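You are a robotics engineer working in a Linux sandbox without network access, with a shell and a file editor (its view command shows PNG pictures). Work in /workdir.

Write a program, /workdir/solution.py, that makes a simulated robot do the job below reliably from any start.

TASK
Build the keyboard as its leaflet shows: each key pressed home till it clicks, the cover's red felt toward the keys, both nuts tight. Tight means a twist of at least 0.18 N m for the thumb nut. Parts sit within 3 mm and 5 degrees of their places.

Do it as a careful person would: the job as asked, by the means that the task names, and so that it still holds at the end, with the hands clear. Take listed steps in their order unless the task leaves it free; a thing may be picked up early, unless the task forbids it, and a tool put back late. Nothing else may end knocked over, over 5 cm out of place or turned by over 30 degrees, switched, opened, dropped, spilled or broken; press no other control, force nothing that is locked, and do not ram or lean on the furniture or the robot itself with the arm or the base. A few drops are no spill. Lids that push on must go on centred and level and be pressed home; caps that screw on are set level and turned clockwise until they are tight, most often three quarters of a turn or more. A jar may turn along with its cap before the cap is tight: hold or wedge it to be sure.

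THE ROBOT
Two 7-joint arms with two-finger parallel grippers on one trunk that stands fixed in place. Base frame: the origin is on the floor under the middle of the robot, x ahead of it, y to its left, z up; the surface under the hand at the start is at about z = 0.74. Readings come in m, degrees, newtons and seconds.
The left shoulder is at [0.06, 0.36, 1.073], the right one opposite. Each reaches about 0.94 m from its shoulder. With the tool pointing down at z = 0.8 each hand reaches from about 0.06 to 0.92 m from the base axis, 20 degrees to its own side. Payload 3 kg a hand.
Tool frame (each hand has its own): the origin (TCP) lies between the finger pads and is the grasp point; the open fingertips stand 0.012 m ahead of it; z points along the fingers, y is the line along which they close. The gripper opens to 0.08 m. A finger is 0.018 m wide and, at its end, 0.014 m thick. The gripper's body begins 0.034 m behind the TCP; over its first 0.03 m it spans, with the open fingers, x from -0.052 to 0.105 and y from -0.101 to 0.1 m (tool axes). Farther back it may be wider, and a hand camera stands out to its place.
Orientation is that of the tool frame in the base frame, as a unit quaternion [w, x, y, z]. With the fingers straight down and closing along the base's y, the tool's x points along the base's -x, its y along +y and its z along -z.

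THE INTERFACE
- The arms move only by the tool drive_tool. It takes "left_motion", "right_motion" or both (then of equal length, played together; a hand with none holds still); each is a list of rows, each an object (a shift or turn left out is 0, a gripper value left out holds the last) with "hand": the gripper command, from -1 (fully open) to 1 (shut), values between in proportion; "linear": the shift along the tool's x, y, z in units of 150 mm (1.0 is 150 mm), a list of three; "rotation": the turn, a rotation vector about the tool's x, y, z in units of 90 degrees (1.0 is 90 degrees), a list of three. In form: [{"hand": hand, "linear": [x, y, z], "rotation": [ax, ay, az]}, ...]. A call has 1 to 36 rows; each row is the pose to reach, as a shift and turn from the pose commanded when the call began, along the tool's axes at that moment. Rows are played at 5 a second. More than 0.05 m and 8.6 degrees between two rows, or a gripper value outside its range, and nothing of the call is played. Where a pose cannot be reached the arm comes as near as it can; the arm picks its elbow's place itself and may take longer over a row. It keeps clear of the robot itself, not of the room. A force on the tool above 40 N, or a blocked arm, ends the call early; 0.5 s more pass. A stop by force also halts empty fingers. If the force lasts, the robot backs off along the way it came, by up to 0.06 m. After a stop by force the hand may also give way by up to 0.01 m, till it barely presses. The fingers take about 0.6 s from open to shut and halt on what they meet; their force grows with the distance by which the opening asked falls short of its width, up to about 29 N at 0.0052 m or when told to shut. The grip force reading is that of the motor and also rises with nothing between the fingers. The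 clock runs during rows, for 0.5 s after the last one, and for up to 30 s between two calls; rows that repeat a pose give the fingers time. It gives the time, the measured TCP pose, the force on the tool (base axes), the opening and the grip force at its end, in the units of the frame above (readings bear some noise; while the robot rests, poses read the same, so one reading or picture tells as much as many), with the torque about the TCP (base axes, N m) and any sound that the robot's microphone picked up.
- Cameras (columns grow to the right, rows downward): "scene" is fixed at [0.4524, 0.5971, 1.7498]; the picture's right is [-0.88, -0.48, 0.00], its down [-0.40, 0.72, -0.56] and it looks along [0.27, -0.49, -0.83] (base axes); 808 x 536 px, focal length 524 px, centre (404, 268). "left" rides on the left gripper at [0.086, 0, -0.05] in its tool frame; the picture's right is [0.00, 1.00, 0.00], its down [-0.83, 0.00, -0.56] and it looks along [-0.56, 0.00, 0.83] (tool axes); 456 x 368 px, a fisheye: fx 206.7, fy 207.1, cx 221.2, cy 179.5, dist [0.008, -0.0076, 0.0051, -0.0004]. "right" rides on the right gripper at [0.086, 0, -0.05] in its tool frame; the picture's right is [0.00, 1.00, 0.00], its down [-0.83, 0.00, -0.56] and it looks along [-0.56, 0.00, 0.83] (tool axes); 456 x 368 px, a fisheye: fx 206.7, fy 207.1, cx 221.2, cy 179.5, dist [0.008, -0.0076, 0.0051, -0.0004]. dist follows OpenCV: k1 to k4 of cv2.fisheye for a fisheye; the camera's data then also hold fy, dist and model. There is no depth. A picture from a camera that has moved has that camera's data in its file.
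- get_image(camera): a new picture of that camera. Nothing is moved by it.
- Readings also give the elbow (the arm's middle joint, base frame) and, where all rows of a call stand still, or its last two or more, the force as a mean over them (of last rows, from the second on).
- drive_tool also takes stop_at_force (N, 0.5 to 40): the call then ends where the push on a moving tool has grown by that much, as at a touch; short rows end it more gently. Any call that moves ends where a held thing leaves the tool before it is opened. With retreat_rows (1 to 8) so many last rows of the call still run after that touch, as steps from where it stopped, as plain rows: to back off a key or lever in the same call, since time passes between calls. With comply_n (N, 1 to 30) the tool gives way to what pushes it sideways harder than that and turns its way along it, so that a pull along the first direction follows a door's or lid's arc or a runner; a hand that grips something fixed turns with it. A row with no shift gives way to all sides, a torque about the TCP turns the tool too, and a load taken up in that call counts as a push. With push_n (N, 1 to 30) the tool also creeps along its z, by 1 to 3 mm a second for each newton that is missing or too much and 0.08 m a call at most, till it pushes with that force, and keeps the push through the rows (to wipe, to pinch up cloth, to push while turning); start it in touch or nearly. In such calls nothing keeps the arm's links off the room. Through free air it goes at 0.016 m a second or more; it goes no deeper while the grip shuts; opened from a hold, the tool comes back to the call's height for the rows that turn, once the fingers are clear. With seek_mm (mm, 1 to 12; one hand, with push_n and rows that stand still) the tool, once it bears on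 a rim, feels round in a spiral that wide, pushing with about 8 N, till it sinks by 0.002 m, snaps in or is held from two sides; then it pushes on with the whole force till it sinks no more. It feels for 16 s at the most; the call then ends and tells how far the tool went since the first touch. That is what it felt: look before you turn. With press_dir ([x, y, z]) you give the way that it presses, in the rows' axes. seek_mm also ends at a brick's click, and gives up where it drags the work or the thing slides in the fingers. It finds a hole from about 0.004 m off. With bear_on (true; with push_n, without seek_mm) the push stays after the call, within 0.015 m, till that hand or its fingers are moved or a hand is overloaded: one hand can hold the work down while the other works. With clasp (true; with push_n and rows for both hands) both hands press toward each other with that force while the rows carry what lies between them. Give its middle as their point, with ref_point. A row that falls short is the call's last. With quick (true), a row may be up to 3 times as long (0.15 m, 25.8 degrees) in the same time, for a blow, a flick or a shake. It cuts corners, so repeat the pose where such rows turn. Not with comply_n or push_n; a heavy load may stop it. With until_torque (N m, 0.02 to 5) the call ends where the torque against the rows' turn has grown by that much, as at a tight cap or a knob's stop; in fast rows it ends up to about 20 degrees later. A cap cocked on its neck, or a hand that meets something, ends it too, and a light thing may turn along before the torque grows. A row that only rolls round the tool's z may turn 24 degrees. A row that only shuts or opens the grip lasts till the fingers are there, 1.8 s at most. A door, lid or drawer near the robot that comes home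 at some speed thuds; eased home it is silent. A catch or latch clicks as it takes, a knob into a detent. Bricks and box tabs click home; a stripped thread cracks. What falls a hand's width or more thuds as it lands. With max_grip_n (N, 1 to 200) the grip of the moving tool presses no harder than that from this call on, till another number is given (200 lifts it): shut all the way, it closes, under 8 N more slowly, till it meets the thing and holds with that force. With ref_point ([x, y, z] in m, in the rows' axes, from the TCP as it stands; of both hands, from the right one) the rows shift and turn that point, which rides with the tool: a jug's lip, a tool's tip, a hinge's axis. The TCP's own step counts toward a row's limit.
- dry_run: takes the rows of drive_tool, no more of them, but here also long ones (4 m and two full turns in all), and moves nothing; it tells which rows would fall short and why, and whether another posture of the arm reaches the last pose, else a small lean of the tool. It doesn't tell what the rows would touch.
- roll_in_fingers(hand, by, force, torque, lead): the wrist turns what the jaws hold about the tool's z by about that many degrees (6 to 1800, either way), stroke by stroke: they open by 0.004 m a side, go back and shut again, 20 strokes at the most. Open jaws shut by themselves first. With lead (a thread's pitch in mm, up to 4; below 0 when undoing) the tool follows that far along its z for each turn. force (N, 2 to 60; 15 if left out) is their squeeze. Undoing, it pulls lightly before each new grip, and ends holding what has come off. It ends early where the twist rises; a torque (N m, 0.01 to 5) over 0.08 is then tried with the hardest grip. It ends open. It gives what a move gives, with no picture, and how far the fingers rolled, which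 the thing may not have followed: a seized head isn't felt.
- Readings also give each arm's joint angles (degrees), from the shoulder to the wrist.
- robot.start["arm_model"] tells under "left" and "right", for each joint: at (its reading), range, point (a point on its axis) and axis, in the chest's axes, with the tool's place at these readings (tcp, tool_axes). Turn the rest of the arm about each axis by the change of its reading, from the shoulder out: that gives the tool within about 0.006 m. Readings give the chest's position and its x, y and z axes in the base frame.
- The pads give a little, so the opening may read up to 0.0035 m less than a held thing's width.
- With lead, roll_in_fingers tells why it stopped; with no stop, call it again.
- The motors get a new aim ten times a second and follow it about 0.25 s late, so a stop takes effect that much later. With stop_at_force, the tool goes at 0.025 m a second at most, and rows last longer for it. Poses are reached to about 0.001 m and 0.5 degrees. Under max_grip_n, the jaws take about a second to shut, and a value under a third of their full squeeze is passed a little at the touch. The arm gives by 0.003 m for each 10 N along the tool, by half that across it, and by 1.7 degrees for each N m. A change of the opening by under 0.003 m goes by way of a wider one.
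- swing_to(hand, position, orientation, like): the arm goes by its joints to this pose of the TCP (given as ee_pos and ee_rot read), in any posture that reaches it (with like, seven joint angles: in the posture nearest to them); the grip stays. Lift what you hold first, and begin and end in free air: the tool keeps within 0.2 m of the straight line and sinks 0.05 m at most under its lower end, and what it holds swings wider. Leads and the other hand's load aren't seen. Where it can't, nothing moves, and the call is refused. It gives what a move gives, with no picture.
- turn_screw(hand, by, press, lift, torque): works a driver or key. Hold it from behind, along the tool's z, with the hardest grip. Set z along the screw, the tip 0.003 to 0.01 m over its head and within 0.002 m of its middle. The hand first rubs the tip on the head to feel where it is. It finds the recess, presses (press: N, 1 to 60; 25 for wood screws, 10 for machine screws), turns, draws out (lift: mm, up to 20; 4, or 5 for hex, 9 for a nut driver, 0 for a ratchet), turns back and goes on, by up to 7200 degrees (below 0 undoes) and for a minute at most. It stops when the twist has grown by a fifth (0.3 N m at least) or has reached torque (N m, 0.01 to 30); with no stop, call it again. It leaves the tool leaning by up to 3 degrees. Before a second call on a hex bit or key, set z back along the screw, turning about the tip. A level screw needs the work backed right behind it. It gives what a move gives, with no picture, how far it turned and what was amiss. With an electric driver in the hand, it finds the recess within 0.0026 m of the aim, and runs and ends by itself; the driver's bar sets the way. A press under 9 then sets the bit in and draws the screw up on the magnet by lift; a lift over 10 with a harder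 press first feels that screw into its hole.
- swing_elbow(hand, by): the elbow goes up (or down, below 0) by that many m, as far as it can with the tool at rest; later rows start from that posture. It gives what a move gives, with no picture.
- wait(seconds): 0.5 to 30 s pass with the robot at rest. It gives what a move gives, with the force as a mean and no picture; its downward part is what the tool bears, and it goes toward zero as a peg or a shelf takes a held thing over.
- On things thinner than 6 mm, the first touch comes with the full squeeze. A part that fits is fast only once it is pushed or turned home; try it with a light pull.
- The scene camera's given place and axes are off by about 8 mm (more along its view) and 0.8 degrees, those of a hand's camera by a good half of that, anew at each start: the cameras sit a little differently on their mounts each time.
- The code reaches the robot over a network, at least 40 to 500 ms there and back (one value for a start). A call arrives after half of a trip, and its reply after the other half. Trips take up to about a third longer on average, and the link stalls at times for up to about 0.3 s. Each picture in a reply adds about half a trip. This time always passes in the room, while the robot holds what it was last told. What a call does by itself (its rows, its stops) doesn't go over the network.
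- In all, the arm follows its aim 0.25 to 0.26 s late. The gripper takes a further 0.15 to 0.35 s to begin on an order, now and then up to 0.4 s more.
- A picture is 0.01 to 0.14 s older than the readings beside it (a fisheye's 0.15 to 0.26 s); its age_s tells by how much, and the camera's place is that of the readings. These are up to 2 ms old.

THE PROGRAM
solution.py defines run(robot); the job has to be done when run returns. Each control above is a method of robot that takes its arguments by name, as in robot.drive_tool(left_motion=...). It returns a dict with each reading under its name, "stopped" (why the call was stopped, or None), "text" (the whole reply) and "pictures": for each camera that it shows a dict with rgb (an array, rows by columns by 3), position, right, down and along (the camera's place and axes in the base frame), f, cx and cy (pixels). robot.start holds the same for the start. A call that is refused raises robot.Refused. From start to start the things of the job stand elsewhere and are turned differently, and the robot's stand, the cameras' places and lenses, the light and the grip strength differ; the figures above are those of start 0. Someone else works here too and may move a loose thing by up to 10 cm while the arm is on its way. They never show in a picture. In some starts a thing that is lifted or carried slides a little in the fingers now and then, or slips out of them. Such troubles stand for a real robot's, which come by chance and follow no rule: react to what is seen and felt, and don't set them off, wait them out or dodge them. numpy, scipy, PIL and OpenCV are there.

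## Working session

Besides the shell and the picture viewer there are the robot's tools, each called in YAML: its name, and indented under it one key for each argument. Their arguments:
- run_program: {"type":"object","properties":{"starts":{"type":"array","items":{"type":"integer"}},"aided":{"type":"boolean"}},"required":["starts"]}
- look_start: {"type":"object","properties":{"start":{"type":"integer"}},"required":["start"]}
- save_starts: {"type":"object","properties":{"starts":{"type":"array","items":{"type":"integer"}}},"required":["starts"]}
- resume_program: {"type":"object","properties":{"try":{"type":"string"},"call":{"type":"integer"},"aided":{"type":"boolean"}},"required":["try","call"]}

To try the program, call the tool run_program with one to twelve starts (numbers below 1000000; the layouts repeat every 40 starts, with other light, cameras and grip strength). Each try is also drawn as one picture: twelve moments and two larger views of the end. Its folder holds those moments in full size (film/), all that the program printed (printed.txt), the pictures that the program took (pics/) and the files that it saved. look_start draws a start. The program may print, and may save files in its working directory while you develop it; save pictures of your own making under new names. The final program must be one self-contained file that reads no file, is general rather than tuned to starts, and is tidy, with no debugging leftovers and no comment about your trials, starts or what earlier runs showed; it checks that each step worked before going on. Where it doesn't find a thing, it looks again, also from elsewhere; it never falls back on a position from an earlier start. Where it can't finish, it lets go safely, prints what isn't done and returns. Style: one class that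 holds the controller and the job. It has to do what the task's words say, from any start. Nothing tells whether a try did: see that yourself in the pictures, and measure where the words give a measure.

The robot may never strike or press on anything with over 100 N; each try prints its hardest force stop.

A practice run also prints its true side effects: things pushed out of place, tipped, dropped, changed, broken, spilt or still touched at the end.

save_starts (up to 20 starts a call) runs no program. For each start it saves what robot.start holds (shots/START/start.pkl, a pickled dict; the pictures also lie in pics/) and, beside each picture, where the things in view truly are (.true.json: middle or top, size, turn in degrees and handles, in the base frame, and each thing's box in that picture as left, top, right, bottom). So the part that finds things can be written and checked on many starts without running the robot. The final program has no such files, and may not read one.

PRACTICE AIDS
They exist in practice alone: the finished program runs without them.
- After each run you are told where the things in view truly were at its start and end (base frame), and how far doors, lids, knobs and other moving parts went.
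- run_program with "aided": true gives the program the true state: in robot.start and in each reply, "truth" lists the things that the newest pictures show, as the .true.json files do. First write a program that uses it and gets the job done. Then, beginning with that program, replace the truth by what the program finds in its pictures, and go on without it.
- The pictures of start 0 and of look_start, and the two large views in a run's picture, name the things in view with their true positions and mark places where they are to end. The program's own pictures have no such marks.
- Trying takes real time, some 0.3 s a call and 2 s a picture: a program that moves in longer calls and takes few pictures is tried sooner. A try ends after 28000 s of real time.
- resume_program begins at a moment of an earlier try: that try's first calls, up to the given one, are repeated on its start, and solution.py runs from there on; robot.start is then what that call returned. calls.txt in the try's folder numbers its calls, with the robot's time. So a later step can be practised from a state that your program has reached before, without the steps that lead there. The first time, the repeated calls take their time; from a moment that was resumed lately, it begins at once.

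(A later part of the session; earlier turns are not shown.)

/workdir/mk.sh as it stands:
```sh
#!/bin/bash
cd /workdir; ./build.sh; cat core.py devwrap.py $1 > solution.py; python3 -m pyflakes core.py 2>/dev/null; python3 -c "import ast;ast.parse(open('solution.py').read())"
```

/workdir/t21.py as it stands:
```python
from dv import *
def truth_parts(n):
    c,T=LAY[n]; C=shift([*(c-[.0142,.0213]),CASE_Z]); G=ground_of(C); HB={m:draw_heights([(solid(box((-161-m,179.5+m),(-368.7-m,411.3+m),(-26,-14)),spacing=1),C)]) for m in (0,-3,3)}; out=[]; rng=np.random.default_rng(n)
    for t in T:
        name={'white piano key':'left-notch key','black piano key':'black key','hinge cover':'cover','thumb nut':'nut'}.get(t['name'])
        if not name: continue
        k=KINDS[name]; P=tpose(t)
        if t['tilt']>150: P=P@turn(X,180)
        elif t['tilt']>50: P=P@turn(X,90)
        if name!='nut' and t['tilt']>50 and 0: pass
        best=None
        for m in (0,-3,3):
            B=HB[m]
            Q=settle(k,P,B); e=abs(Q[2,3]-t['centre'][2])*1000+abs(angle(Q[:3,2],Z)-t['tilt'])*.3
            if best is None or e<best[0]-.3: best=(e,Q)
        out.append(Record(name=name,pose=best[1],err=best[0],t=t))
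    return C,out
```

```bash
cd /workdir && pkill -f mock.py; ./mk.sh; grep -c "def DEV" solution.py
```

```text
0
```

run_program:
  starts: [0,2,4,18,35,8,9,10]
  aided: true

```text
start 0: the program ran to its end; ended at 2831 s after 1672 calls; force stops 0; side effects: none; picture: runs/019_start0/film.png
truly, at the start (base frame, m): hinge cover middle [0.688, -0.485, 0.751], turned -163.0 degrees; white piano key middle [0.801, 0.379, 0.756], turned 44.0 degrees; white piano key middle [0.624, 0.381, 0.749], turned 126.0 degrees; white piano key middle [0.645, 0.295, 0.761], turned -87.0 degrees; white piano key middle [0.793, 0.128, 0.761], turned -99.0 degrees; white piano key middle [0.52, 0.212, 0.756], turned 47.0 degrees; white piano key middle [0.8, 0.234, 0.761], turned -72.0 degrees; white piano key middle [0.855, -0.054, 0.761], turned -170.0 degrees; white piano key middle [0.661, 0.164, 0.761], turned 174.0 degrees; black piano key middle [0.785, -0.382, 0.767], turned -130.0 degrees; black piano key middle [0.583, -0.075, 0.767], turned -176.0 degrees; black piano key middle [0.727, -0.261, 0.767], turned -85.0 degrees; black piano key middle [0.581, -0.202, 0.767], turned -27.0 degrees; black piano key middle [0.858, -0.436, 0.767], turned 27.0 degrees; thumb nut middle [0.88, -0.188, 0.758], turned -55.0 degrees; thumb nut middle [0.584, -0.384, 0.758], turned -10.0 degrees
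truly, at the end (base frame, m): hinge cover middle [0.781, -0.071, 0.79], turned -90.0 degrees; white piano key middle [0.712, 0.012, 0.775], turned -90.0 degrees; white piano key middle [0.711, -0.105, 0.775], turned -91.0 degrees; white piano key middle [0.71, -0.129, 0.775], turned -90.0 degrees; white piano key middle [0.711, -0.058, 0.775], turned -90.0 degrees; white piano key middle [0.711, -0.082, 0.775], turned -91.0 degrees; white piano key middle [0.711, -0.011, 0.775], turned -90.0 degrees; white piano key middle [0.711, -0.035, 0.775], turned -91.0 degrees; white piano key middle [0.71, -0.152, 0.775], turned -91.0 degrees; black piano key middle [0.732, -0.117, 0.781], turned -90.0 degrees; black piano key middle [0.732, -0.094, 0.781], turned -91.0 degrees; black piano key middle [0.732, -0.07, 0.781], turned -90.0 degrees; black piano key middle [0.733, 0.0, 0.781], turned -90.0 degrees; black piano key middle [0.733, -0.023, 0.781], turned -91.0 degrees; thumb nut middle [0.789, -0.001, 0.801], turned -74.0 degrees; thumb nut middle [0.788, -0.141, 0.801], turned 14.0 degrees
Setback: the right-notch key left the fingers
Setback: the no-notch key does not click this way round
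Setback: the black key does not go into its place
Setback: a cover has been moved
Setback: the black key left the fingers
Setback: the black key is no longer where it was

start 2: the program ran to its end; ended at 2913 s after 1677 calls; force stops 0; side effects: none; picture: runs/019_start2/film.png
truly, at the start (base frame, m): hinge cover middle [0.655, -0.37, 0.757], turned -88.0 degrees; white piano key middle [0.526, -0.037, 0.761], turned -40.0 degrees; white piano key middle [0.479, 0.184, 0.75], turned 95.0 degrees; white piano key middle [0.547, 0.19, 0.761], turned 179.0 degrees; white piano key middle [0.595, 0.077, 0.761], turned -93.0 degrees; white piano key middle [0.747, 0.321, 0.75], turned -5.0 degrees; white piano key middle [0.791, 0.145, 0.761], turned 96.0 degrees; white piano key middle [0.809, -0.054, 0.761], turned 148.0 degrees; white piano key middle [0.623, 0.159, 0.761], turned -138.0 degrees; black piano key middle [0.76, -0.28, 0.767], turned -93.0 degrees; black piano key middle [0.501, -0.138, 0.767], turned 116.0 degrees; black piano key middle [0.574, -0.426, 0.767], turned 93.0 degrees; black piano key middle [0.787, -0.51, 0.746], turned -91.0 degrees; black piano key middle [0.773, -0.395, 0.767], turned 95.0 degrees; thumb nut middle [0.543, -0.385, 0.758], turned 68.0 degrees; thumb nut middle [0.737, -0.322, 0.758], turned 59.0 degrees
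truly, at the end (base frame, m): hinge cover middle [0.73, -0.123, 0.79], turned -90.0 degrees; white piano key middle [0.66, -0.04, 0.775], turned -90.0 degrees; white piano key middle [0.66, -0.134, 0.775], turned -90.0 degrees; white piano key middle [0.66, -0.181, 0.775], turned -90.0 degrees; white piano key middle [0.66, -0.11, 0.775], turned -90.0 degrees; white piano key middle [0.66, -0.157, 0.775], turned -90.0 degrees; white piano key middle [0.66, -0.063, 0.775], turned -90.0 degrees; white piano key middle [0.66, -0.087, 0.775], turned -90.0 degrees; white piano key middle [0.659, -0.204, 0.775], turned -90.0 degrees; black piano key middle [0.681, -0.122, 0.781], turned -91.0 degrees; black piano key middle [0.681, -0.051, 0.781], turned -90.0 degrees; black piano key middle [0.681, -0.075, 0.781], turned -90.0 degrees; black piano key middle [0.681, -0.145, 0.781], turned -90.0 degrees; black piano key middle [0.681, -0.169, 0.781], turned -90.0 degrees; thumb nut middle [0.737, -0.192, 0.801], turned 43.0 degrees; thumb nut middle [0.738, -0.052, 0.801], turned 7.0 degrees
Setback: the black key is no longer where it was
Setback: the both-notch key does not go into its place
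Setback: the both-notch key does not go into its place
Setback: the black key is no longer where it was
Setback: the black key is no longer where it was
Setback: the black key is no longer where it was
Setback: the hand touched something on its way to the black key
Setback: the black key is no longer where it was
Setback: the black key is no longer where it was
Setback: the black key is no longer where it was
Setback: the black key is no longer where it was
Setback: the black key is no longer where it was
Setback: the black key is no longer where it was

start 4: the program ran to its end; ended at 2934 s after 1720 calls; force stops 1, the hardest at 40 N; side effects: none; picture: runs/019_start4/film.png
truly, at the start (base frame, m): hinge cover middle [0.666, -0.321, 0.757], turned -101.0 degrees; white piano key middle [0.626, 0.288, 0.761], turned 171.0 degrees; white piano key middle [0.717, 0.414, 0.749], turned 94.0 degrees; white piano key middle [0.558, 0.398, 0.76], turned -167.0 degrees; white piano key middle [0.523, 0.026, 0.761], turned 165.0 degrees; white piano key middle [0.75, 0.345, 0.761], turned -87.0 degrees; white piano key middle [0.748, 0.243, 0.761], turned 86.0 degrees; white piano key middle [0.785, 0.177, 0.761], turned -97.0 degrees; white piano key middle [0.491, 0.246, 0.759], turned 56.0 degrees; black piano key middle [0.548, -0.086, 0.767], turned -154.0 degrees; black piano key middle [0.474, -0.375, 0.746], turned 25.0 degrees; black piano key middle [0.783, -0.426, 0.746], turned -59.0 degrees; black piano key middle [0.769, -0.302, 0.767], turned 105.0 degrees; black piano key middle [0.496, -0.247, 0.766], turned -121.0 degrees; thumb nut middle [0.465, -0.197, 0.746], turned 42.0 degrees; thumb nut middle [0.822, -0.351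, 0.758], turned -89.0 degrees
truly, at the end (base frame, m): hinge cover middle [0.732, -0.024, 0.79], turned -91.0 degrees; white piano key middle [0.661, -0.011, 0.775], turned -91.0 degrees; white piano key middle [0.661, -0.058, 0.775], turned -91.0 degrees; white piano key middle [0.66, -0.082, 0.775], turned -90.0 degrees; white piano key middle [0.662, 0.059, 0.775], turned -90.0 degrees; white piano key middle [0.661, -0.035, 0.775], turned -91.0 degrees; white piano key middle [0.662, 0.036, 0.775], turned -90.0 degrees; white piano key middle [0.662, 0.012, 0.775], turned -91.0 degrees; white piano key middle [0.66, -0.105, 0.775], turned -91.0 degrees; black piano key middle [0.684, 0.047, 0.781], turned -91.0 degrees; black piano key middle [0.683, 0.024, 0.781], turned -91.0 degrees; black piano key middle [0.682, -0.047, 0.781], turned -91.0 degrees; black piano key middle [0.682, -0.07, 0.781], turned -91.0 degrees; black piano key middle [0.683, -0.023, 0.781], turned -91.0 degrees; thumb nut middle [0.74, 0.046, 0.801], turned -165.0 degrees; thumb nut middle [0.738, -0.094, 0.801], turned 48.0 degrees
Setback: the no-notch key does not click this way round
Setback: the black key does not go into its place
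Setback: the black key has been moved
Setback: the black key left the fingers
Setback: the robot refused a move (row 1 steps farther than a row can; nothing moved)

start 18: the program ran to its end; ended at 2772 s after 1305 calls; force stops 0; side effects: none; picture: runs/019_start18/film.png
truly, at the start (base frame, m): hinge cover middle [0.587, -0.326, 0.757], turned 175.0 degrees; white piano key middle [0.485, 0.251, 0.749], turned -7.0 degrees; white piano key middle [0.518, 0.424, 0.749], turned 69.0 degrees; white piano key middle [0.804, 0.417, 0.757], turned 157.0 degrees; white piano key middle [0.595, 0.177, 0.761], turned -93.0 degrees; white piano key middle [0.667, 0.419, 0.75], turned 11.0 degrees; white piano key middle [0.741, 0.261, 0.761], turned -57.0 degrees; white piano key middle [0.481, 0.082, 0.758], turned -77.0 degrees; white piano key middle [0.527, -0.042, 0.761], turned 26.0 degrees; black piano key middle [0.791, -0.175, 0.767], turned 80.0 degrees; black piano key middle [0.476, -0.174, 0.751], turned 8.0 degrees; black piano key middle [0.745, -0.384, 0.767], turned 145.0 degrees; black piano key middle [0.829, -0.09, 0.767], turned -150.0 degrees; black piano key middle [0.744, -0.458, 0.755], turned -57.0 degrees; thumb nut middle [0.541, -0.254, 0.758], turned -62.0 degrees; thumb nut middle [0.55, -0.439, 0.746], turned 4.0 degrees
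truly, at the end (base frame, m): hinge cover middle [0.731, -0.019, 0.79], turned -89.0 degrees; white piano key middle [0.66, 0.063, 0.775], turned -89.0 degrees; white piano key middle [0.662, -0.055, 0.775], turned -89.0 degrees; white piano key middle [0.662, -0.078, 0.775], turned -89.0 degrees; white piano key middle [0.661, -0.008, 0.775], turned -89.0 degrees; white piano key middle [0.662, -0.031, 0.775], turned -89.0 degrees; white piano key middle [0.661, 0.039, 0.775], turned -89.0 degrees; white piano key middle [0.661, 0.016, 0.775], turned -89.0 degrees; white piano key middle [0.662, -0.102, 0.775], turned -90.0 degrees; black piano key middle [0.682, 0.051, 0.781], turned -89.0 degrees; black piano key middle [0.683, -0.066, 0.781], turned -90.0 degrees; black piano key middle [0.682, 0.028, 0.781], turned -90.0 degrees; black piano key middle [0.683, -0.019, 0.781], turned -89.0 degrees; black piano key middle [0.683, -0.043, 0.781], turned -89.0 degrees; thumb nut middle [0.739, 0.051, 0.801], turned 141.0 degrees; thumb nut middle [0.74, -0.089, 0.801], turned 1.0 degrees
Setback: a left-notch key has been moved
Setback: the hand touched something on its way to the both-notch key
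Setback: the no-notch key does not click this way round
Setback: the hand touched something on its way to the black key

start 35: the program ran to its end; ended at 2368 s after 1381 calls; force stops 0; side effects: none; picture: runs/019_start35/film.png
truly, at the start (base frame, m): hinge cover middle [0.618, -0.345, 0.756], turned 30.0 degrees; white piano key middle [0.8, 0.339, 0.761], turned -92.0 degrees; white piano key middle [0.645, 0.283, 0.761], turned -88.0 degrees; white piano key middle [0.645, 0.395, 0.761], turned -87.0 degrees; white piano key middle [0.637, 0.472, 0.756], turned 126.0 degrees; white piano key middle [0.8, 0.395, 0.761], turned -87.0 degrees; white piano key middle [0.804, 0.475, 0.75], turned 12.0 degrees; white piano key middle [0.531, 0.261, 0.749], turned 6.0 degrees; white piano key middle [0.83, 0.28, 0.761], turned 75.0 degrees; black piano key middle [0.539, -0.098, 0.764], turned -128.0 degrees; black piano key middle [0.65, -0.14, 0.767], turned 100.0 degrees; black piano key middle [0.61, -0.004, 0.767], turned 176.0 degrees; black piano key middle [0.864, -0.063, 0.767], turned -108.0 degrees; black piano key middle [0.869, -0.36, 0.746], turned 103.0 degrees; thumb nut middle [0.702, -0.212, 0.758], turned 125.0 degrees; thumb nut middle [0.741, -0.153, 0.758], turned -3.0 degrees
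truly, at the end (base frame, m): hinge cover middle [0.779, 0.026, 0.79], turned -90.0 degrees; white piano key middle [0.709, 0.109, 0.775], turned -90.0 degrees; white piano key middle [0.709, 0.085, 0.775], turned -90.0 degrees; white piano key middle [0.709, 0.062, 0.775], turned -90.0 degrees; white piano key middle [0.709, 0.038, 0.775], turned -90.0 degrees; white piano key middle [0.709, 0.015, 0.775], turned -90.0 degrees; white piano key middle [0.709, -0.009, 0.775], turned -90.0 degrees; white piano key middle [0.708, -0.032, 0.775], turned -90.0 degrees; white piano key middle [0.708, -0.056, 0.775], turned -90.0 degrees; black piano key middle [0.731, 0.074, 0.781], turned -90.0 degrees; black piano key middle [0.73, -0.02, 0.781], turned -90.0 degrees; black piano key middle [0.731, 0.097, 0.781], turned -90.0 degrees; black piano key middle [0.73, 0.027, 0.781], turned -90.0 degrees; black piano key middle [0.73, 0.003, 0.781], turned -90.0 degrees; thumb nut middle [0.786, -0.044, 0.801], turned 31.0 degrees; thumb nut middle [0.787, 0.096, 0.801], turned -92.0 degrees
Setback: the fingers did not get the right-notch key squarely
Setback: the fingers did not get the black key squarely
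Setback: the fingers did not get the black key squarely

start 8: the program ran to its end; ended at 2898 s after 1594 calls; force stops 0; side effects: none; picture: runs/019_start8/film.png
truly, at the start (base frame, m): hinge cover middle [0.71, -0.387, 0.753], turned 112.0 degrees; white piano key middle [0.846, 0.433, 0.761], turned -89.0 degrees; white piano key middle [0.635, 0.463, 0.75], turned 2.0 degrees; white piano key middle [0.528, 0.329, 0.749], turned 174.0 degrees; white piano key middle [0.544, 0.121, 0.759], turned -18.0 degrees; white piano key middle [0.8, 0.395, 0.761], turned -87.0 degrees; white piano key middle [0.785, 0.344, 0.761], turned 96.0 degrees; white piano key middle [0.8, 0.227, 0.761], turned -93.0 degrees; white piano key middle [0.684, 0.278, 0.761], turned 0.0 degrees; black piano key middle [0.557, -0.326, 0.767], turned -50.0 degrees; black piano key middle [0.573, 0.01, 0.767], turned 87.0 degrees; black piano key middle [0.869, 0.101, 0.767], turned 165.0 degrees; black piano key middle [0.878, -0.185, 0.767], turned -174.0 degrees; black piano key middle [0.542, -0.253, 0.765], turned -85.0 degrees; thumb nut middle [0.732, -0.195, 0.758], turned -23.0 degrees; thumb nut middle [0.848, -0.328, 0.758], turned -57.0 degrees
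truly, at the end (base frame, m): hinge cover middle [0.779, 0.028, 0.79], turned -90.0 degrees; white piano key middle [0.709, 0.041, 0.775], turned -91.0 degrees; white piano key middle [0.708, -0.006, 0.775], turned -91.0 degrees; white piano key middle [0.708, -0.03, 0.775], turned -91.0 degrees; white piano key middle [0.71, 0.111, 0.775], turned -91.0 degrees; white piano key middle [0.708, 0.017, 0.775], turned -91.0 degrees; white piano key middle [0.71, 0.088, 0.775], turned -91.0 degrees; white piano key middle [0.709, 0.064, 0.775], turned -91.0 degrees; white piano key middle [0.707, -0.053, 0.775], turned -91.0 degrees; black piano key middle [0.73, 0.005, 0.781], turned -91.0 degrees; black piano key middle [0.731, 0.099, 0.781], turned -91.0 degrees; black piano key middle [0.73, 0.028, 0.781], turned -92.0 degrees; black piano key middle [0.729, -0.018, 0.781], turned -91.0 degrees; black piano key middle [0.731, 0.075, 0.781], turned -90.0 degrees; thumb nut middle [0.788, 0.097, 0.801], turned -141.0 degrees; thumb nut middle [0.785, -0.043, 0.801], turned -102.0 degrees
Setback: the black key is no longer where it was
Setback: no way to get at the black key
Setback: the both-notch key sits too deep in the fingers
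Setback: the no-notch key does not click this way round
Setback: the black key is no longer where it was

start 9: the program ran to its end; ended at 2410 s after 1477 calls; force stops 0; side effects: none; picture: runs/019_start9/film.png
truly, at the start (base frame, m): hinge cover middle [0.655, -0.17, 0.757], turned -88.0 degrees; white piano key middle [0.639, 0.361, 0.761], turned 42.0 degrees; white piano key middle [0.607, 0.509, 0.749], turned 94.0 degrees; white piano key middle [0.77, 0.323, 0.761], turned -64.0 degrees; white piano key middle [0.595, 0.277, 0.761], turned -93.0 degrees; white piano key middle [0.75, 0.445, 0.761], turned -87.0 degrees; white piano key middle [0.805, 0.181, 0.761], turned 19.0 degrees; white piano key middle [0.782, 0.49, 0.761], turned -92.0 degrees; white piano key middle [0.467, 0.271, 0.756], turned -127.0 degrees; black piano key middle [0.493, -0.227, 0.765], turned 97.0 degrees; black piano key middle [0.794, -0.344, 0.755], turned -122.0 degrees; black piano key middle [0.742, -0.109, 0.767], turned 69.0 degrees; black piano key middle [0.831, -0.105, 0.767], turned 15.0 degrees; black piano key middle [0.523, -0.139, 0.767], turned 170.0 degrees; thumb nut middle [0.436, 0.159, 0.746], turned -56.0 degrees; thumb nut middle [0.805, -0.033, 0.758], turned -77.0 degrees
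truly, at the end (base frame, m): hinge cover middle [0.729, 0.08, 0.79], turned -90.0 degrees; white piano key middle [0.659, 0.091, 0.775], turned -90.0 degrees; white piano key middle [0.659, 0.044, 0.775], turned -90.0 degrees; white piano key middle [0.659, 0.114, 0.775], turned -90.0 degrees; white piano key middle [0.659, 0.161, 0.775], turned -89.0 degrees; white piano key middle [0.659, 0.067, 0.775], turned -90.0 degrees; white piano key middle [0.659, 0.138, 0.775], turned -90.0 degrees; white piano key middle [0.659, 0.02, 0.775], turned -90.0 degrees; white piano key middle [0.659, -0.003, 0.775], turned -90.0 degrees; black piano key middle [0.681, 0.126, 0.781], turned -90.0 degrees; black piano key middle [0.681, 0.056, 0.781], turned -90.0 degrees; black piano key middle [0.681, 0.15, 0.781], turned -89.0 degrees; black piano key middle [0.681, 0.079, 0.781], turned -90.0 degrees; black piano key middle [0.681, 0.032, 0.781], turned -90.0 degrees; thumb nut middle [0.737, 0.009, 0.801], turned -12.0 degrees; thumb nut middle [0.737, 0.149, 0.801], turned -107.0 degrees
Setback: the right-notch key is not home
Setback: the hand touched something on its way to the both-notch key
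Setback: the black key does not go into its place
Setback: the black key left the fingers
Setback: the black key sits too deep in the fingers
Setback: the nut left the fingers

start 10: the program ran to its end; ended at 3377 s after 2005 calls; force stops 0; side effects: none; picture: runs/019_start10/film.png
truly, at the start (base frame, m): hinge cover middle [0.659, -0.247, 0.757], turned -175.0 degrees; white piano key middle [0.748, 0.488, 0.755], turned 35.0 degrees; white piano key middle [0.598, 0.248, 0.761], turned -134.0 degrees; white piano key middle [0.591, 0.424, 0.761], turned -131.0 degrees; white piano key middle [0.584, 0.125, 0.761], turned 27.0 degrees; white piano key middle [0.854, 0.465, 0.758], turned -3.0 degrees; white piano key middle [0.8, 0.283, 0.761], turned -88.0 degrees; white piano key middle [0.8, 0.227, 0.761], turned -93.0 degrees; white piano key middle [0.54, 0.335, 0.759], turned -103.0 degrees; black piano key middle [0.593, -0.012, 0.767], turned -45.0 degrees; black piano key middle [0.597, -0.096, 0.767], turned 133.0 degrees; black piano key middle [0.879, 0.065, 0.767], turned -7.0 degrees; black piano key middle [0.88, -0.061, 0.767], turned -176.0 degrees; black piano key middle [0.788, -0.383, 0.755], turned 98.0 degrees; thumb nut middle [0.555, -0.327, 0.758], turned -95.0 degrees; thumb nut middle [0.813, -0.316, 0.758], turned 146.0 degrees
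truly, at the end (base frame, m): hinge cover middle [0.659, -0.247, 0.757], turned -175.0 degrees; white piano key middle [0.709, 0.041, 0.775], turned -91.0 degrees; white piano key middle [0.709, 0.088, 0.775], turned -90.0 degrees; white piano key middle [0.708, -0.03, 0.775], turned -91.0 degrees; white piano key middle [0.709, 0.111, 0.775], turned -91.0 degrees; white piano key middle [0.708, -0.006, 0.775], turned -91.0 degrees; white piano key middle [0.708, 0.017, 0.775], turned -90.0 degrees; white piano key middle [0.709, 0.064, 0.775], turned -90.0 degrees; white piano key middle [0.708, -0.053, 0.775], turned -90.0 degrees; black piano key middle [0.731, 0.099, 0.781], turned -90.0 degrees; black piano key middle [0.73, 0.029, 0.781], turned -91.0 degrees; black piano key middle [0.761, -0.126, 0.758], turned 148.0 degrees; black piano key middle [0.729, -0.018, 0.781], turned -91.0 degrees; black piano key middle [0.788, -0.383, 0.755], turned 98.0 degrees; thumb nut middle [0.555, -0.327, 0.758], turned -95.0 degrees; thumb nut middle [0.813, -0.316, 0.758], turned 146.0 degrees
Setback: the cover is no longer where it was
Setback: the left-notch key has been moved
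Setback: the left-notch key has been moved
Setback: the left-notch key has been moved
Setback: the left-notch key has been moved
Setback: the left-notch key has been moved
Setback: the left-notch key has been moved
Setback: the left-notch key has been moved
Setback: the left-notch key has been moved
Setback: the left-notch key has been moved
Setback: the left-notch key has been moved
Setback: the left-notch key has been moved
Setback: the left-notch key has been moved
Setback: the left-notch key has been moved
Setback: the left-notch key has been moved
Setback: the left-notch key has been moved
Setback: the left-notch key has been moved
Setback: the black key is no longer where it was
Setback: the black key is no longer where it was
Setback: the black key is no longer where it was
Stopped: gave up on the black key. Not done: black key, black key, cover, nut, nut.
```

```bash
cd /workdir; for s in 0 2 4 18 35 8 9 10; do echo "== $s"; grep -E "SETBACK|END|CRASH" runs/019_start$s/log.txt | sed -E 's/ +/ /g' | cut -c1-130 | awk '{k=$0; sub(/^ ?[0-9.]+ #[0-9]+ /,"",k); if(k!=p) print; p=k}'; done
```

```text
== 0
 144.5 #91 SETBACK in inspect: the cover is no longer where it was
 692.2 #385 SETBACK in lower_in: the right-notch key left the fingers
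 1668.6 #976 SETBACK in lower_in: the black key does not go into its place
 1816.0 #1057 SETBACK in inspect: a cover has been moved
 1892.2 #1103 SETBACK in lower_in: the black key left the fingers
 2091.3 #1230 SETBACK in inspect: the black key is no longer where it was
 2830.8 #1672 END rss 302 cpu 485 seated 16
== 2
 324.8 #215 SETBACK in inspect: the black key is no longer where it was
 859.3 #519 SETBACK in lower_in: the both-notch key does not go into its place
 1826.0 #1075 SETBACK in inspect: the black key is no longer where it was
 2003.1 #1181 SETBACK in pick: the hand touched something on its way to the black key
 2086.4 #1224 SETBACK in inspect: the black key is no longer where it was
 2912.6 #1677 END rss 263 cpu 537 seated 16
== 4
 132.9 #89 SETBACK in inspect: the nut is no longer where it was
 1268.7 #795 SETBACK in lower_in: the black key does not go into its place
 1428.9 #891 SETBACK in confirm: the black key has been moved
 1579.1 #977 SETBACK in pick: the black key left the fingers
 2507.7 #1496 SETBACK in screw_down: the robot refused a move (row 1 steps farther than a row can; nothing moved)
 2934.1 #1720 END rss 265 cpu 498 seated 16
== 18
 345.1 #162 SETBACK in inspect: a left-notch key has been moved
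 744.2 #358 SETBACK in pick: the hand touched something on its way to the both-notch key
 1578.0 #755 SETBACK in pick: the hand touched something on its way to the black key
 2772.1 #1305 END rss 266 cpu 385 seated 16
== 35
 475.2 #290 SETBACK in pick: the fingers did not get the right-notch key squarely
 1537.8 #918 SETBACK in pick: the fingers did not get the black key squarely
 2368.2 #1381 END rss 278 cpu 447 seated 16
== 8
 161.3 #97 SETBACK in inspect: the cover is no longer where it was
 174.2 #105 SETBACK in inspect: the black key is no longer where it was
 440.4 #245 SETBACK in nudge: no way to get at the black key
 494.9 #266 SETBACK in inspect: the black key is no longer where it was
 664.0 #364 SETBACK in lower_in: the both-notch key sits too deep in the fingers
 1591.4 #909 SETBACK in inspect: the black key is no longer where it was
 2897.9 #1594 END rss 267 cpu 441 seated 16
== 9
 430.1 #267 SETBACK in pick: the hand touched something on its way to the both-notch key
 1294.9 #796 SETBACK in lower_in: the black key does not go into its place
 1319.0 #808 SETBACK in set_down: the black key left the fingers
 1661.0 #1027 SETBACK in lower_in: the black key sits too deep in the fingers
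 2118.1 #1291 SETBACK in lower_in: the nut left the fingers
 2410.3 #1477 END rss 267 cpu 395 seated 16
== 10
 145.9 #97 SETBACK in inspect: the cover is no longer where it was
 978.7 #565 SETBACK in confirm: the left-notch key has been moved
 2354.8 #1408 SETBACK in inspect: the black key is no longer where it was
 3373.4 #2004 SETBACK in do_step: gave up on the black key
 3377.2 #2005 END rss 281 cpu 910 seated 11
```

View /workdir/runs/019_start2/film.png

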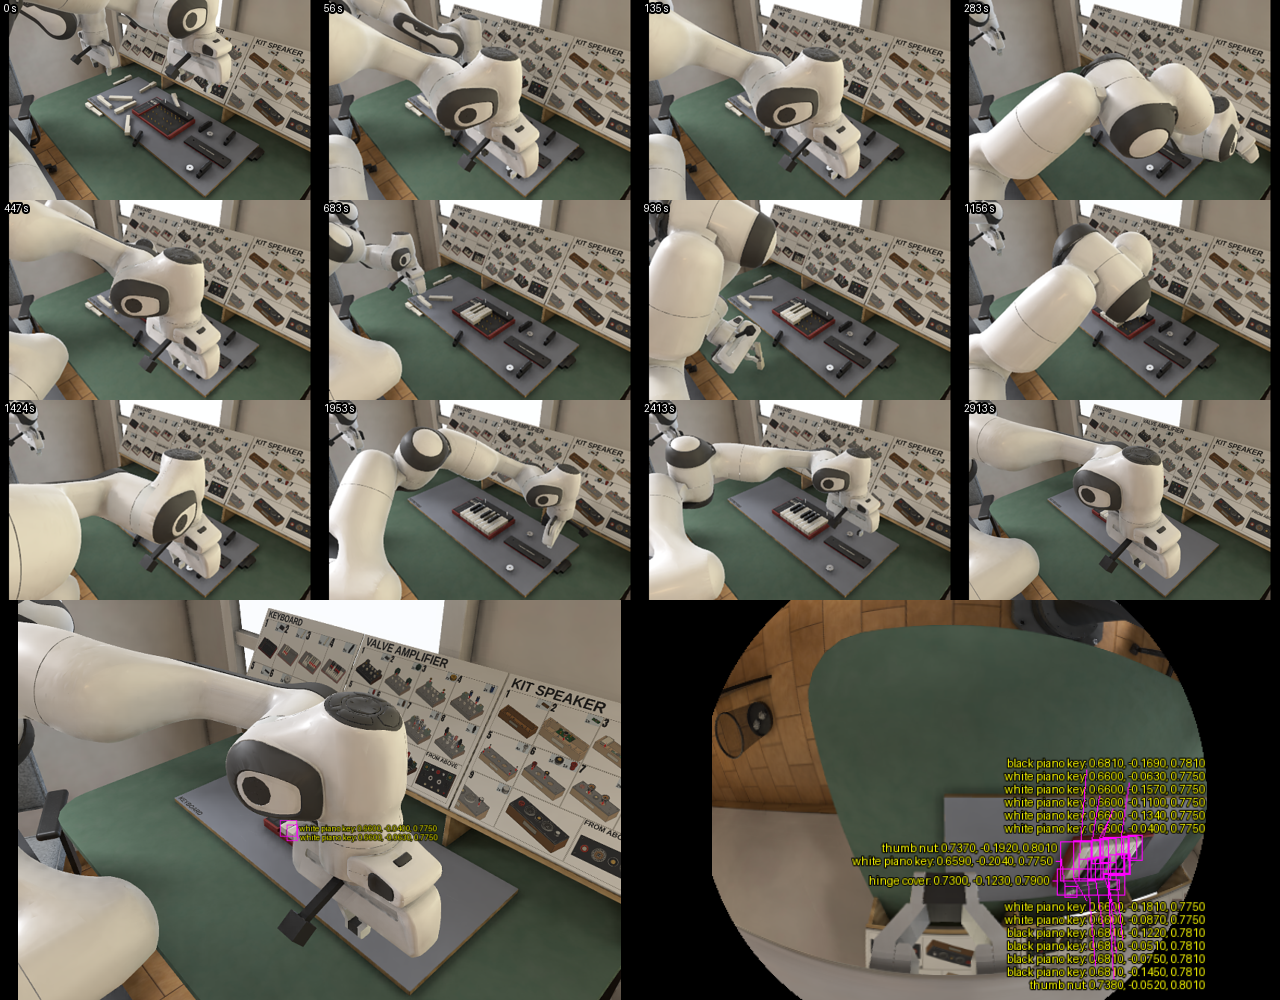

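```bash
cd /workdir && W=230 ./lg 019_start10 540 600 | head -30; echo ...; W=230 ./lg 019_start10 1060 1420 | grep -v -E "recover|look_for_missing" | head -90
```

```text
 941.2 #540 fit_held 0.80 [0.2 0.5 0 -0.1 0.1 -0.2] | d [0.5 0.5 0.5] yaw 0 tilt 0/1
 941.2 #540 sight_seat = None [0.1 0.6 0.2 -0.1 0 -0.2] 
 950.8 #546 lower_in = 0.0054 
 953.6 #548 press both-notch key [0 58.8 9 0 0 0] 7
 959.8 #551  l 14 sf [712.1 83.2 796.3] yaw -0 lean 0 F [-0.8, 0.2, -0.1] M -0.01 w 0.1 j5 3 HEARD snap STOP row 13 (left hand): force
 961.4 #552 press = -0.0002 
 961.4 #552 do_step left-notch key [0 35.2 9 0 0 0]
 961.4 #552 inspect <left-notch key [808.8 226.3 761.1 0 0 -3.4] sc 0.88 b 0.66 in 0.78 ar 0.04 ld 0.05 riv no0.74 bo0.77 ri0.83 | d [8.8 -0.7 0.1] yaw -0 tilt 0/0>
 972.5 #561 inspect = None <left-notch key [808.4 227.2 761.3 0 0 -3.2] sc 0.90 b 0.68 in 0.79 ar 0.07 ld 0.05 riv bo0.85 ri0.85 no0.68 | d [8.4 0.2 0.3] yaw -0 tilt 0/0> cpu 2
 972.5 #562 choose_move = <move left [804.2 224.3 777.2] yaw -3 lean 0 op 32 tw 0 n 1 cost 1.0 -> [706.8 60.8 791.1] yaw -0 lean 0> 
 972.5 #562 pick <left-notch key [808.4 227.2 761.3 0 0 -3.2] sc 0.90 b 0.68 in 0.79 ar 0.07 ld 0.05 riv bo0.85 ri0.85 no0.68 | d [8.4 0.2 0.3] yaw -0 tilt 0/0> <move left [804.2 224.3 777.2] yaw -3 lean 0 op 32 tw 0 n 1 cost 1.0 
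 978.7 #565 SETBACK in confirm: the left-notch key has been moved
 978.7 #565 recover the left-notch key has been moved
 978.7 #565 look_for_missing 
 978.7 #565 inspect <left-notch key [808.4 227.2 761.3 0 0 -3.2] sc 0.90 b 0.68 in 0.79 ar 0.07 ld 0.05 riv bo0.85 ri0.85 no0.68 | d [8.4 0.2 0.3] yaw -0 tilt 0/0>
 999.6 #581 inspect = None <left-notch key [808.9 227.1 761.3 0 0 -3.1] sc 0.90 b 0.67 in 0.84 ar 0.08 ld 0.03 riv ri0.85 no0.66 bo0.87 | d [8.9 0.1 0.3] yaw -0 tilt 0/0> cpu 8
 999.6 #582 choose_move = <move left [804.8 224.2 777.2] yaw -3 lean 0 op 32 tw 0 n 1 cost 1.0 -> [706.8 60.8 791.1] yaw -0 lean 0> 
 999.6 #582 pick <left-notch key [808.9 227.1 761.3 0 0 -3.1] sc 0.90 b 0.67 in 0.84 ar 0.08 ld 0.03 riv ri0.85 no0.66 bo0.87 | d [8.9 0.1 0.3] yaw -0 tilt 0/0> <move left [804.8 224.2 777.2] yaw -3 lean 0 op 32 tw 0 n 1 cost 1.0 
 1009.0 #585 SETBACK in confirm: the left-notch key has been moved
 1009.0 #585 recover the left-notch key has been moved
 1009.0 #585 look_for_missing 
 1009.0 #585 inspect <left-notch key [808.9 227.1 761.3 0 0 -3.1] sc 0.90 b 0.67 in 0.84 ar 0.08 ld 0.03 riv ri0.85 no0.66 bo0.87 | d [8.9 0.1 0.3] yaw -0 tilt 0/0>
 1019.0 #593 inspect = None <left-notch key [809.3 227 761.3 0 0 -3.3] sc 0.88 b 0.67 in 0.79 ar 0.08 ld 0.05 riv bo0.71 ri0.83 no0.68 | d [9.3 0 0.3] yaw -0 tilt 0/0> cpu 2
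 1019.0 #594 choose_move = <move left [805.1 224.2 777.2] yaw -3 lean 0 op 32 tw 0 n 1 cost 1.0 -> [706.8 60.8 791.1] yaw -0 lean 0> 
 1019.0 #594 pick <left-notch key [809.3 227 761.3 0 0 -3.3] sc 0.88 b 0.67 in 0.79 ar 0.08 ld 0.05 riv bo0.71 ri0.83 no0.68 | d [9.3 0 0.3] yaw -0 tilt 0/0> <move left [805.1 224.2 777.2] yaw -3 lean 0 op 32 tw 0 n 1 cost 1.0 -> 
 1025.2 #597 SETBACK in confirm: the left-notch key has been moved
 1025.2 #597 recover the left-notch key has been moved
 1025.2 #597 look_for_missing 
 1025.2 #597 inspect <left-notch key [809.3 227 761.3 0 0 -3.3] sc 0.88 b 0.67 in 0.79 ar 0.08 ld 0.05 riv bo0.71 ri0.83 no0.68 | d [9.3 0 0.3] yaw -0 tilt 0/0>
...
 1726.7 #1064 fit_held 0.72 [-0.5 -0.3 0 0 -0.1 -0.1] | d [-1.2 -0.6 -0.1] yaw 0 tilt 0/0
 1726.7 #1064 sight_seat = None [-1.6 0.6 -0.2 0.2 0 0] 
 1735.0 #1069  l 11 sf [726.6 99.5 815.4] yaw 180 lean 7 F [0.5, 0.8, 0.1] M 0.01 w 11.8 j5 -29 STOP row 8 (left hand): force
 1739.2 #1073 fit_held 0.81 [0 -0.4 0 0 0.1 -0.1] | d [0.1 0.1 -0.1] yaw 0 tilt 0/0
 1739.2 #1073 sight_seat = None [-2 0.7 -0.1 0.2 0 -0.2] 
 1745.6 #1076  l 10 sf [726.4 99.5 815.3] yaw 180 lean 7 F [-0.2, -0.4, -0.8] M 0.0 w 11.8 j5 -29 STOP row 8 (left hand): force
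 1749.8 #1080 fit_held 0.81 [-0.3 -0.5 0 0 0 -0.1] | d [-0.5 -0.3 -0.1] yaw -1 tilt 0/0
 1749.8 #1080 sight_seat = None [-1.6 0.7 -0.2 0.2 0 -0.2] 
 1757.2 #1084  l 10 sf [726.7 100.3 815] yaw 180 lean 7 F [-0.6, -0.6, 0.3] M -0.02 w 11.8 j5 -29 STOP row 9 (left hand): force
 1761.4 #1088 fit_held 0.62 [-0.2 -0.2 0 0 0 0] | d [-0.1 0.1 -0.3] yaw 0 tilt 0/1
 1761.4 #1088 sight_seat = None [-1.4 0.8 -0.1 0.2 -0.1 0.1] 
 1769.5 #1091  l 26 sf [723.5 98.5 811.9] yaw -180 lean 7 F [0.0, 0.1, 0.1] M -0.02 w 11.8 j5 -30 STOP row 10 (left hand): force
 1774.9 #1093  l 17 sf [728.6 98.4 802.5] yaw 180 lean 0 F [0.2, 0.5, -0.2] M -0.02 w 11.8 j5 -26 STOP row 10 (left hand): force
 1776.9 #1094  l 9 sf [728.1 98.8 798] yaw 180 lean 0 F [-0.1, 0.1, 0.3] M 0.02 w 11.8 j5 -26 STOP row 7 (left hand): force
 1778.1 #1095 lower_in = 0.0032 cpu 5
 1780.8 #1097 press black key [21.5 70.5 15 0 0 0] 7
 1787.1 #1100  l 14 sf [730.5 99.1 808] yaw 180 lean 0 F [-0.5, -0.6, 0.8] M 0.01 w 0.0 j5 -26 HEARD snap STOP row 13 (left hand): force
 1788.7 #1101 press = 0.0000 
 1788.7 #1101 do_step black key [21.5 0 15 0 0 0]
 1788.7 #1101 nudge <black key [850.2 -46.3 757.8 -72.5 -64.1 64.1] sc 0.44 b 0.38 in 0.64 ar 0.41 ld 0.05 riv | d [1.2 -1.3 -0.2] yaw 180 tilt 90/90>
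 1788.7 #1101 best_push = <push right [866.3 -103.1 774] yaw 173 lean 38 op 80 way 173 len 0.018000000000000002> 
 1801.9 #1107 confirm = [0 -1.3 -0.1 0 0 0.1] 
 1806.5 #1110  r 16 sf [862.7 -102.4 792.4] yaw 173 lean 38 F [0.0, -0.1, -0.1] M 0.02 w 79.9 j5 -57 STOP row 9 (right hand): force
 1808.0 #1111 inspect <black key [850.3 -46.3 757.7 -72.5 -64.1 64.2] sc 0.44 b 0.38 in 0.64 ar 0.41 ld 0.05 riv | d [1.3 -1.3 -0.3] yaw -180 tilt 90/90>
 1829.3 #1129 inspect = None <black key [850 -45.9 757.8 -72.7 -63.6 63.6] sc 0.44 b 0.38 in 0.59 ar 0.40 ld 0.07 riv | d [1 -0.9 -0.2] yaw 179 tilt 90/90> cpu 17
 1829.3 #1129 nudge <black key [850 -45.9 757.8 -72.7 -63.6 63.6] sc 0.44 b 0.38 in 0.59 ar 0.40 ld 0.07 riv | d [1 -0.9 -0.2] yaw 179 tilt 90/90>
 1829.3 #1129 best_push = <push right [876.5 -104.9 773.9] yaw -175 lean 43 op 80 way 172 len 0.018000000000000002> 
 1844.2 #1132 confirm = [0.1 -7.1 -0.1 0 0 0.4] 
 1849.0 #1135  r 16 sf [870.5 -105.3 788.6] yaw -174 lean 43 F [-0.1, 0.1, 0.3] M 0.0 w 79.9 j5 -59 STOP row 11 (right hand): force
 1850.6 #1136 inspect <black key [850.4 -46.1 757.8 -72.5 -64 64] sc 0.44 b 0.38 in 0.59 ar 0.40 ld 0.07 riv | d [1.4 -1.1 -0.2] yaw 180 tilt 90/90>
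 1871.0 #1154 inspect = None <black key [849.8 -46 757.8 -72.7 -63.7 63.7] sc 0.45 b 0.39 in 0.63 ar 0.40 ld 0.05 riv | d [0.8 -1 -0.2] yaw 180 tilt 90/90> cpu 16
 1871.0 #1154 nudge <black key [849.8 -46 757.8 -72.7 -63.7 63.7] sc 0.45 b 0.39 in 0.63 ar 0.40 ld 0.05 riv | d [0.8 -1 -0.2] yaw 180 tilt 90/90>
 1871.0 #1154 best_push = <push right [877.3 -99.1 773.9] yaw -174 lean 43 op 80 way 173 len 0.018000000000000002> 
 1885.9 #1157 confirm = [0.1 -5.2 -0.1 0 0 0.3] 
 1890.5 #1160  r 16 sf [870.5 -98.8 789.2] yaw -174 lean 43 F [0.1, 0.5, 0.0] M 0.05 w 79.9 j5 -58 STOP row 10 (right hand): force
 1892.1 #1161 inspect <black key [850.2 -46 757.7 -72.5 -64 64] sc 0.45 b 0.39 in 0.63 ar 0.40 ld 0.05 riv | d [1.2 -1 -0.3] yaw 180 tilt 90/90>
 1912.0 #1179 inspect = None <black key [849.9 -46.1 757.8 -72.6 -63.8 63.8] sc 0.46 b 0.39 in 0.62 ar 0.39 ld 0.06 riv | d [0.9 -1.1 -0.2] yaw 180 tilt 90/90> cpu 16
 1912.0 #1179 nudge <black key [849.9 -46.1 757.8 -72.6 -63.8 63.8] sc 0.46 b 0.39 in 0.62 ar 0.39 ld 0.06 riv | d [0.9 -1.1 -0.2] yaw 180 tilt 90/90>
 1912.0 #1179 best_push = <push right [876.7 -105.1 773.9] yaw -174 lean 43 op 80 way 173 len 0.018000000000000002> 
 1927.0 #1182 confirm = [0.1 -4.6 -0.3 0 0 0.3] 
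 1930.7 #1184  r 16 sf [870.2 -105.4 788.8] yaw -175 lean 42 F [0.0, 0.6, 1.1] M -0.03 w 79.9 j5 -56 STOP row 10 (right hand): force
 1932.3 #1185 inspect <black key [850.1 -46.2 757.7 -72.5 -64 64] sc 0.46 b 0.39 in 0.62 ar 0.39 ld 0.06 riv | d [1.1 -1.2 -0.3] yaw 180 tilt 90/90>
 1953.3 #1203 inspect = None <black key [850.1 -46.1 757.8 -72.7 -63.7 63.7] sc 0.48 b 0.42 in 0.60 ar 0.40 ld 0.06 riv | d [1.1 -1.1 -0.2] yaw 179 tilt 90/90> cpu 16
 1953.3 #1203 nudge <black key [850.1 -46.1 757.8 -72.7 -63.7 63.7] sc 0.48 b 0.42 in 0.60 ar 0.40 ld 0.06 riv | d [1.1 -1.1 -0.2] yaw 179 tilt 90/90>
 1953.3 #1203 best_push = <push right [876.8 -105.1 773.9] yaw -175 lean 43 op 80 way 172 len 0.018000000000000002> 
 1967.4 #1206 confirm = [0.1 -4.8 -0.1 0 0 0.3] 
 1972.1 #1209  r 16 sf [871.4 -105.6 789.3] yaw -174 lean 43 F [-0.5, -1.4, 1.5] M 0.02 w 79.9 j5 -56 STOP row 10 (right hand): force
 1973.7 #1210 inspect <black key [850.4 -46.2 757.8 -72.6 -64 63.9] sc 0.48 b 0.42 in 0.60 ar 0.40 ld 0.06 riv | d [1.4 -1.2 -0.2] yaw 180 tilt 90/90>
 1998.3 #1228 inspect = None <black key [850 -46 757.8 -72.6 -63.9 63.9] sc 0.47 b 0.40 in 0.63 ar 0.40 ld 0.06 riv | d [1 -1 -0.2] yaw 180 tilt 90/90> cpu 27
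 1998.3 #1228 nudge <black key [850 -46 757.8 -72.6 -63.9 63.9] sc 0.47 b 0.40 in 0.63 ar 0.40 ld 0.06 riv | d [1 -1 -0.2] yaw 180 tilt 90/90>
 1998.3 #1228 best_push = <push right [876.9 -104.9 773.9] yaw -174 lean 43 op 80 way 173 len 0.018000000000000002> 
 2019.7 #1231 confirm = [0.2 -0.4 -0.2 0 0 0] 
 2024.8 #1234  r 16 sf [872.2 -105.2 789.2] yaw -174 lean 43 F [-0.8, -0.3, -0.3] M 0.06 w 79.9 j5 -55 STOP row 11 (right hand): force
 2026.4 #1235 inspect <black key [850.1 -46 757.8 -72.6 -63.9 63.9] sc 0.47 b 0.40 in 0.63 ar 0.40 ld 0.06 riv | d [1.1 -1 -0.2] yaw 180 tilt 90/90>
 2052.1 #1253 inspect = None <black key [850 -45.9 757.9 -72.9 -63.4 63.4] sc 0.47 b 0.41 in 0.60 ar 0.40 ld 0.07 riv | d [1 -0.9 -0.1] yaw 179 tilt 90/90> cpu 29
 2052.1 #1253 nudge <black key [850 -45.9 757.9 -72.9 -63.4 63.4] sc 0.47 b 0.41 in 0.60 ar 0.40 ld 0.07 riv | d [1 -0.9 -0.1] yaw 179 tilt 90/90>
 2052.1 #1253 best_push = <push right [876.2 -105.1 774] yaw -175 lean 43 op 80 way 172 len 0.018000000000000002> 
 2074.8 #1256 confirm = [0 -8.3 -0.2 0 0 0.5] 
 2079.8 #1259  r 16 sf [871 -105.1 788.9] yaw -175 lean 43 F [0.0, -0.5, -0.6] M 0.05 w 79.9 j5 -55 STOP row 11 (right hand): force
 2081.4 #1260 inspect <black key [850.2 -46.1 757.8 -72.7 -63.8 63.8] sc 0.47 b 0.41 in 0.60 ar 0.40 ld 0.07 riv | d [1.2 -1.1 -0.2] yaw 180 tilt 90/90>
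 2104.1 #1278 inspect = None <black key [850.1 -45.9 757.9 -72.6 -64 63.9] sc 0.47 b 0.41 in 0.59 ar 0.39 ld 0.06 riv | d [1.1 -0.9 -0.1] yaw 180 tilt 90/90> cpu 23
 2104.1 #1278 nudge <black key [850.1 -45.9 757.9 -72.6 -64 63.9] sc 0.47 b 0.41 in 0.59 ar 0.39 ld 0.06 riv | d [1.1 -0.9 -0.1] yaw 180 tilt 90/90>
 2104.1 #1278 best_push = <drag right [851.2 -95.2 780.2] yaw -7 lean 16 op 80 way 173 len 0.025> cpu 6
 2130.5 #1281 confirm = [0.2 0.1 0.1 0 0 0] 
 2139.3 #1286  r 7 sf [851.9 -93.9 778.8] yaw -7 lean 16 F [-0.1, -0.4, 1.1] M 0.02 w 79.9 j5 -2 STOP row 6 (right hand): force
 2146.1 #1288 inspect <black key [825.3 -42.8 757.9 -72.6 -64 63.9] sc 0.47 b 0.41 in 0.59 ar 0.39 ld 0.06 riv | d [-23.7 2.2 -0.1] yaw 180 tilt 90/90>
 2169.6 #1307 inspect = None <black key [880.8 -47.7 767 0 0 97.2] sc 0.44 b 0.30 in 0.89 ar 0.42 ld 0.03 riv | d [-3.2 14.3 0] yaw -176 tilt 0/0> cpu 17
 2169.6 #1307 inspect <black key [597.2 -96.9 767 0 0 -136.9] sc 0.74 b 0.55 in 0.77 ar 0.13 ld 0.06 riv | d [0.2 -0.9 0] yaw 0 tilt 0/0>
 2201.8 #1318 inspect = None <black key [597.7 -96.1 766.9 0 0 -137.1] sc 0.70 b 0.49 in 0.83 ar 0.12 ld 0.06 riv | d [0.7 -0.1 -0.1] yaw -0 tilt 0/0> cpu 3
 2208.9 #1320 choose_move = <move left [600.7 -93.4 779.8] yaw -137 lean 0 op 27 tw 0 n 1 cost 1.0 -> [726.5 28.7 793.8] yaw -0 lean 0> 
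 2208.9 #1320 pick <black key [597.7 -96.1 766.9 0 0 -137.1] sc 0.70 b 0.49 in 0.83 ar 0.12 ld 0.06 riv | d [0.7 -0.1 -0.1] yaw -0 tilt 0/0> <move left [600.7 -93.4 779.8] yaw -137 lean 0 op 27 tw 0 n 1 cost 1.0 -> [726.5 28.7 793
 2214.2 #1323 confirm = [-1.6 -9.9 -0.3 0 0 1] 
 2227.7 #1333 fit_held 0.79 [0.9 -0.1 0.1 0 0.1 0] | d [-0.7 0.3 0.5] yaw -0 tilt 0/0
 2227.7 #1333 lower_in [21.5 0 15 0 0 0]
 2236.5 #1338 fit_held 0.62 [0.6 -0.1 0 0 0 0] | d [0.4 0.1 0.1] yaw -0 tilt 0/1
 2236.5 #1338 sight_seat = None [0.4 0.5 -0.1 0 0 0] 
 2247.9 #1343  l 28 sf [723.4 28.1 812.4] yaw -0 lean 7 F [1.2, -0.3, 0.2] M 0.01 w 11.5 j5 -5 STOP row 16 (left hand): force
 2254.2 #1345  l 16 sf [727.9 28.6 800.4] yaw -0 lean 0 F [0.5, -2.8, 0.0] M 0.01 w 11.5 j5 -3 STOP row 13 (left hand): force
 2256.6 #1347  l 7 sf [728 27.9 799.1] yaw -0 lean 0 F [-0.8, 0.5, 0.2] M 0.02 w 11.5 j5 -3 STOP row 5 (left hand): force
 2258.1 #1348  l 5 sf [728 27.9 797.4] yaw -0 lean 0 F [0.2, 0.0, -0.4] M 0.01 w 11.5 j5 -3 STOP row 5 (left hand): force
 2259.1 #1349 lower_in = 0.0038 
 2261.7 #1351 press black key [21.5 0 15 0 0 0] 7
 2267.8 #1354  l 14 sf [731.2 28.4 808] yaw -0 lean 0 F [-0.5, 0.1, 0.0] M 0.0 w 0.0 j5 -3 HEARD snap STOP row 12 (left hand): force
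 2269.4 #1355 press = 0.0003 
 2269.4 #1355 do_step black key [21.5 -47 15 0 0 0]
 2269.4 #1355 nudge <black key [880.8 -47.7 767 0 0 97.2] sc 0.44 b 0.30 in 0.89 ar 0.42 ld 0.03 riv | d [-3.2 14.3 0] yaw -176 tilt 0/0>
 2269.4 #1355 best_push = <push right [874 -144.2 783.5] yaw 174 lean 38 op 80 way 97 len 0.2> 
 2282.1 #1360 confirm = [0 -12.9 0 0 0 0.8] 
 2288.2 #1363  r 16 sf [875.7 -143.3 784.9] yaw 175 lean 38 F [-0.7, -0.6, 0.3] M -0.03 w 79.8 j5 -55 STOP row 16 (right hand): force
 2289.8 #1364 inspect <black key [881.5 -47.7 767 0 0 98] sc 0.44 b 0.30 in 0.89 ar 0.42 ld 0.03 riv | d [-2.5 14.3 0] yaw -175 tilt 0/0>
```

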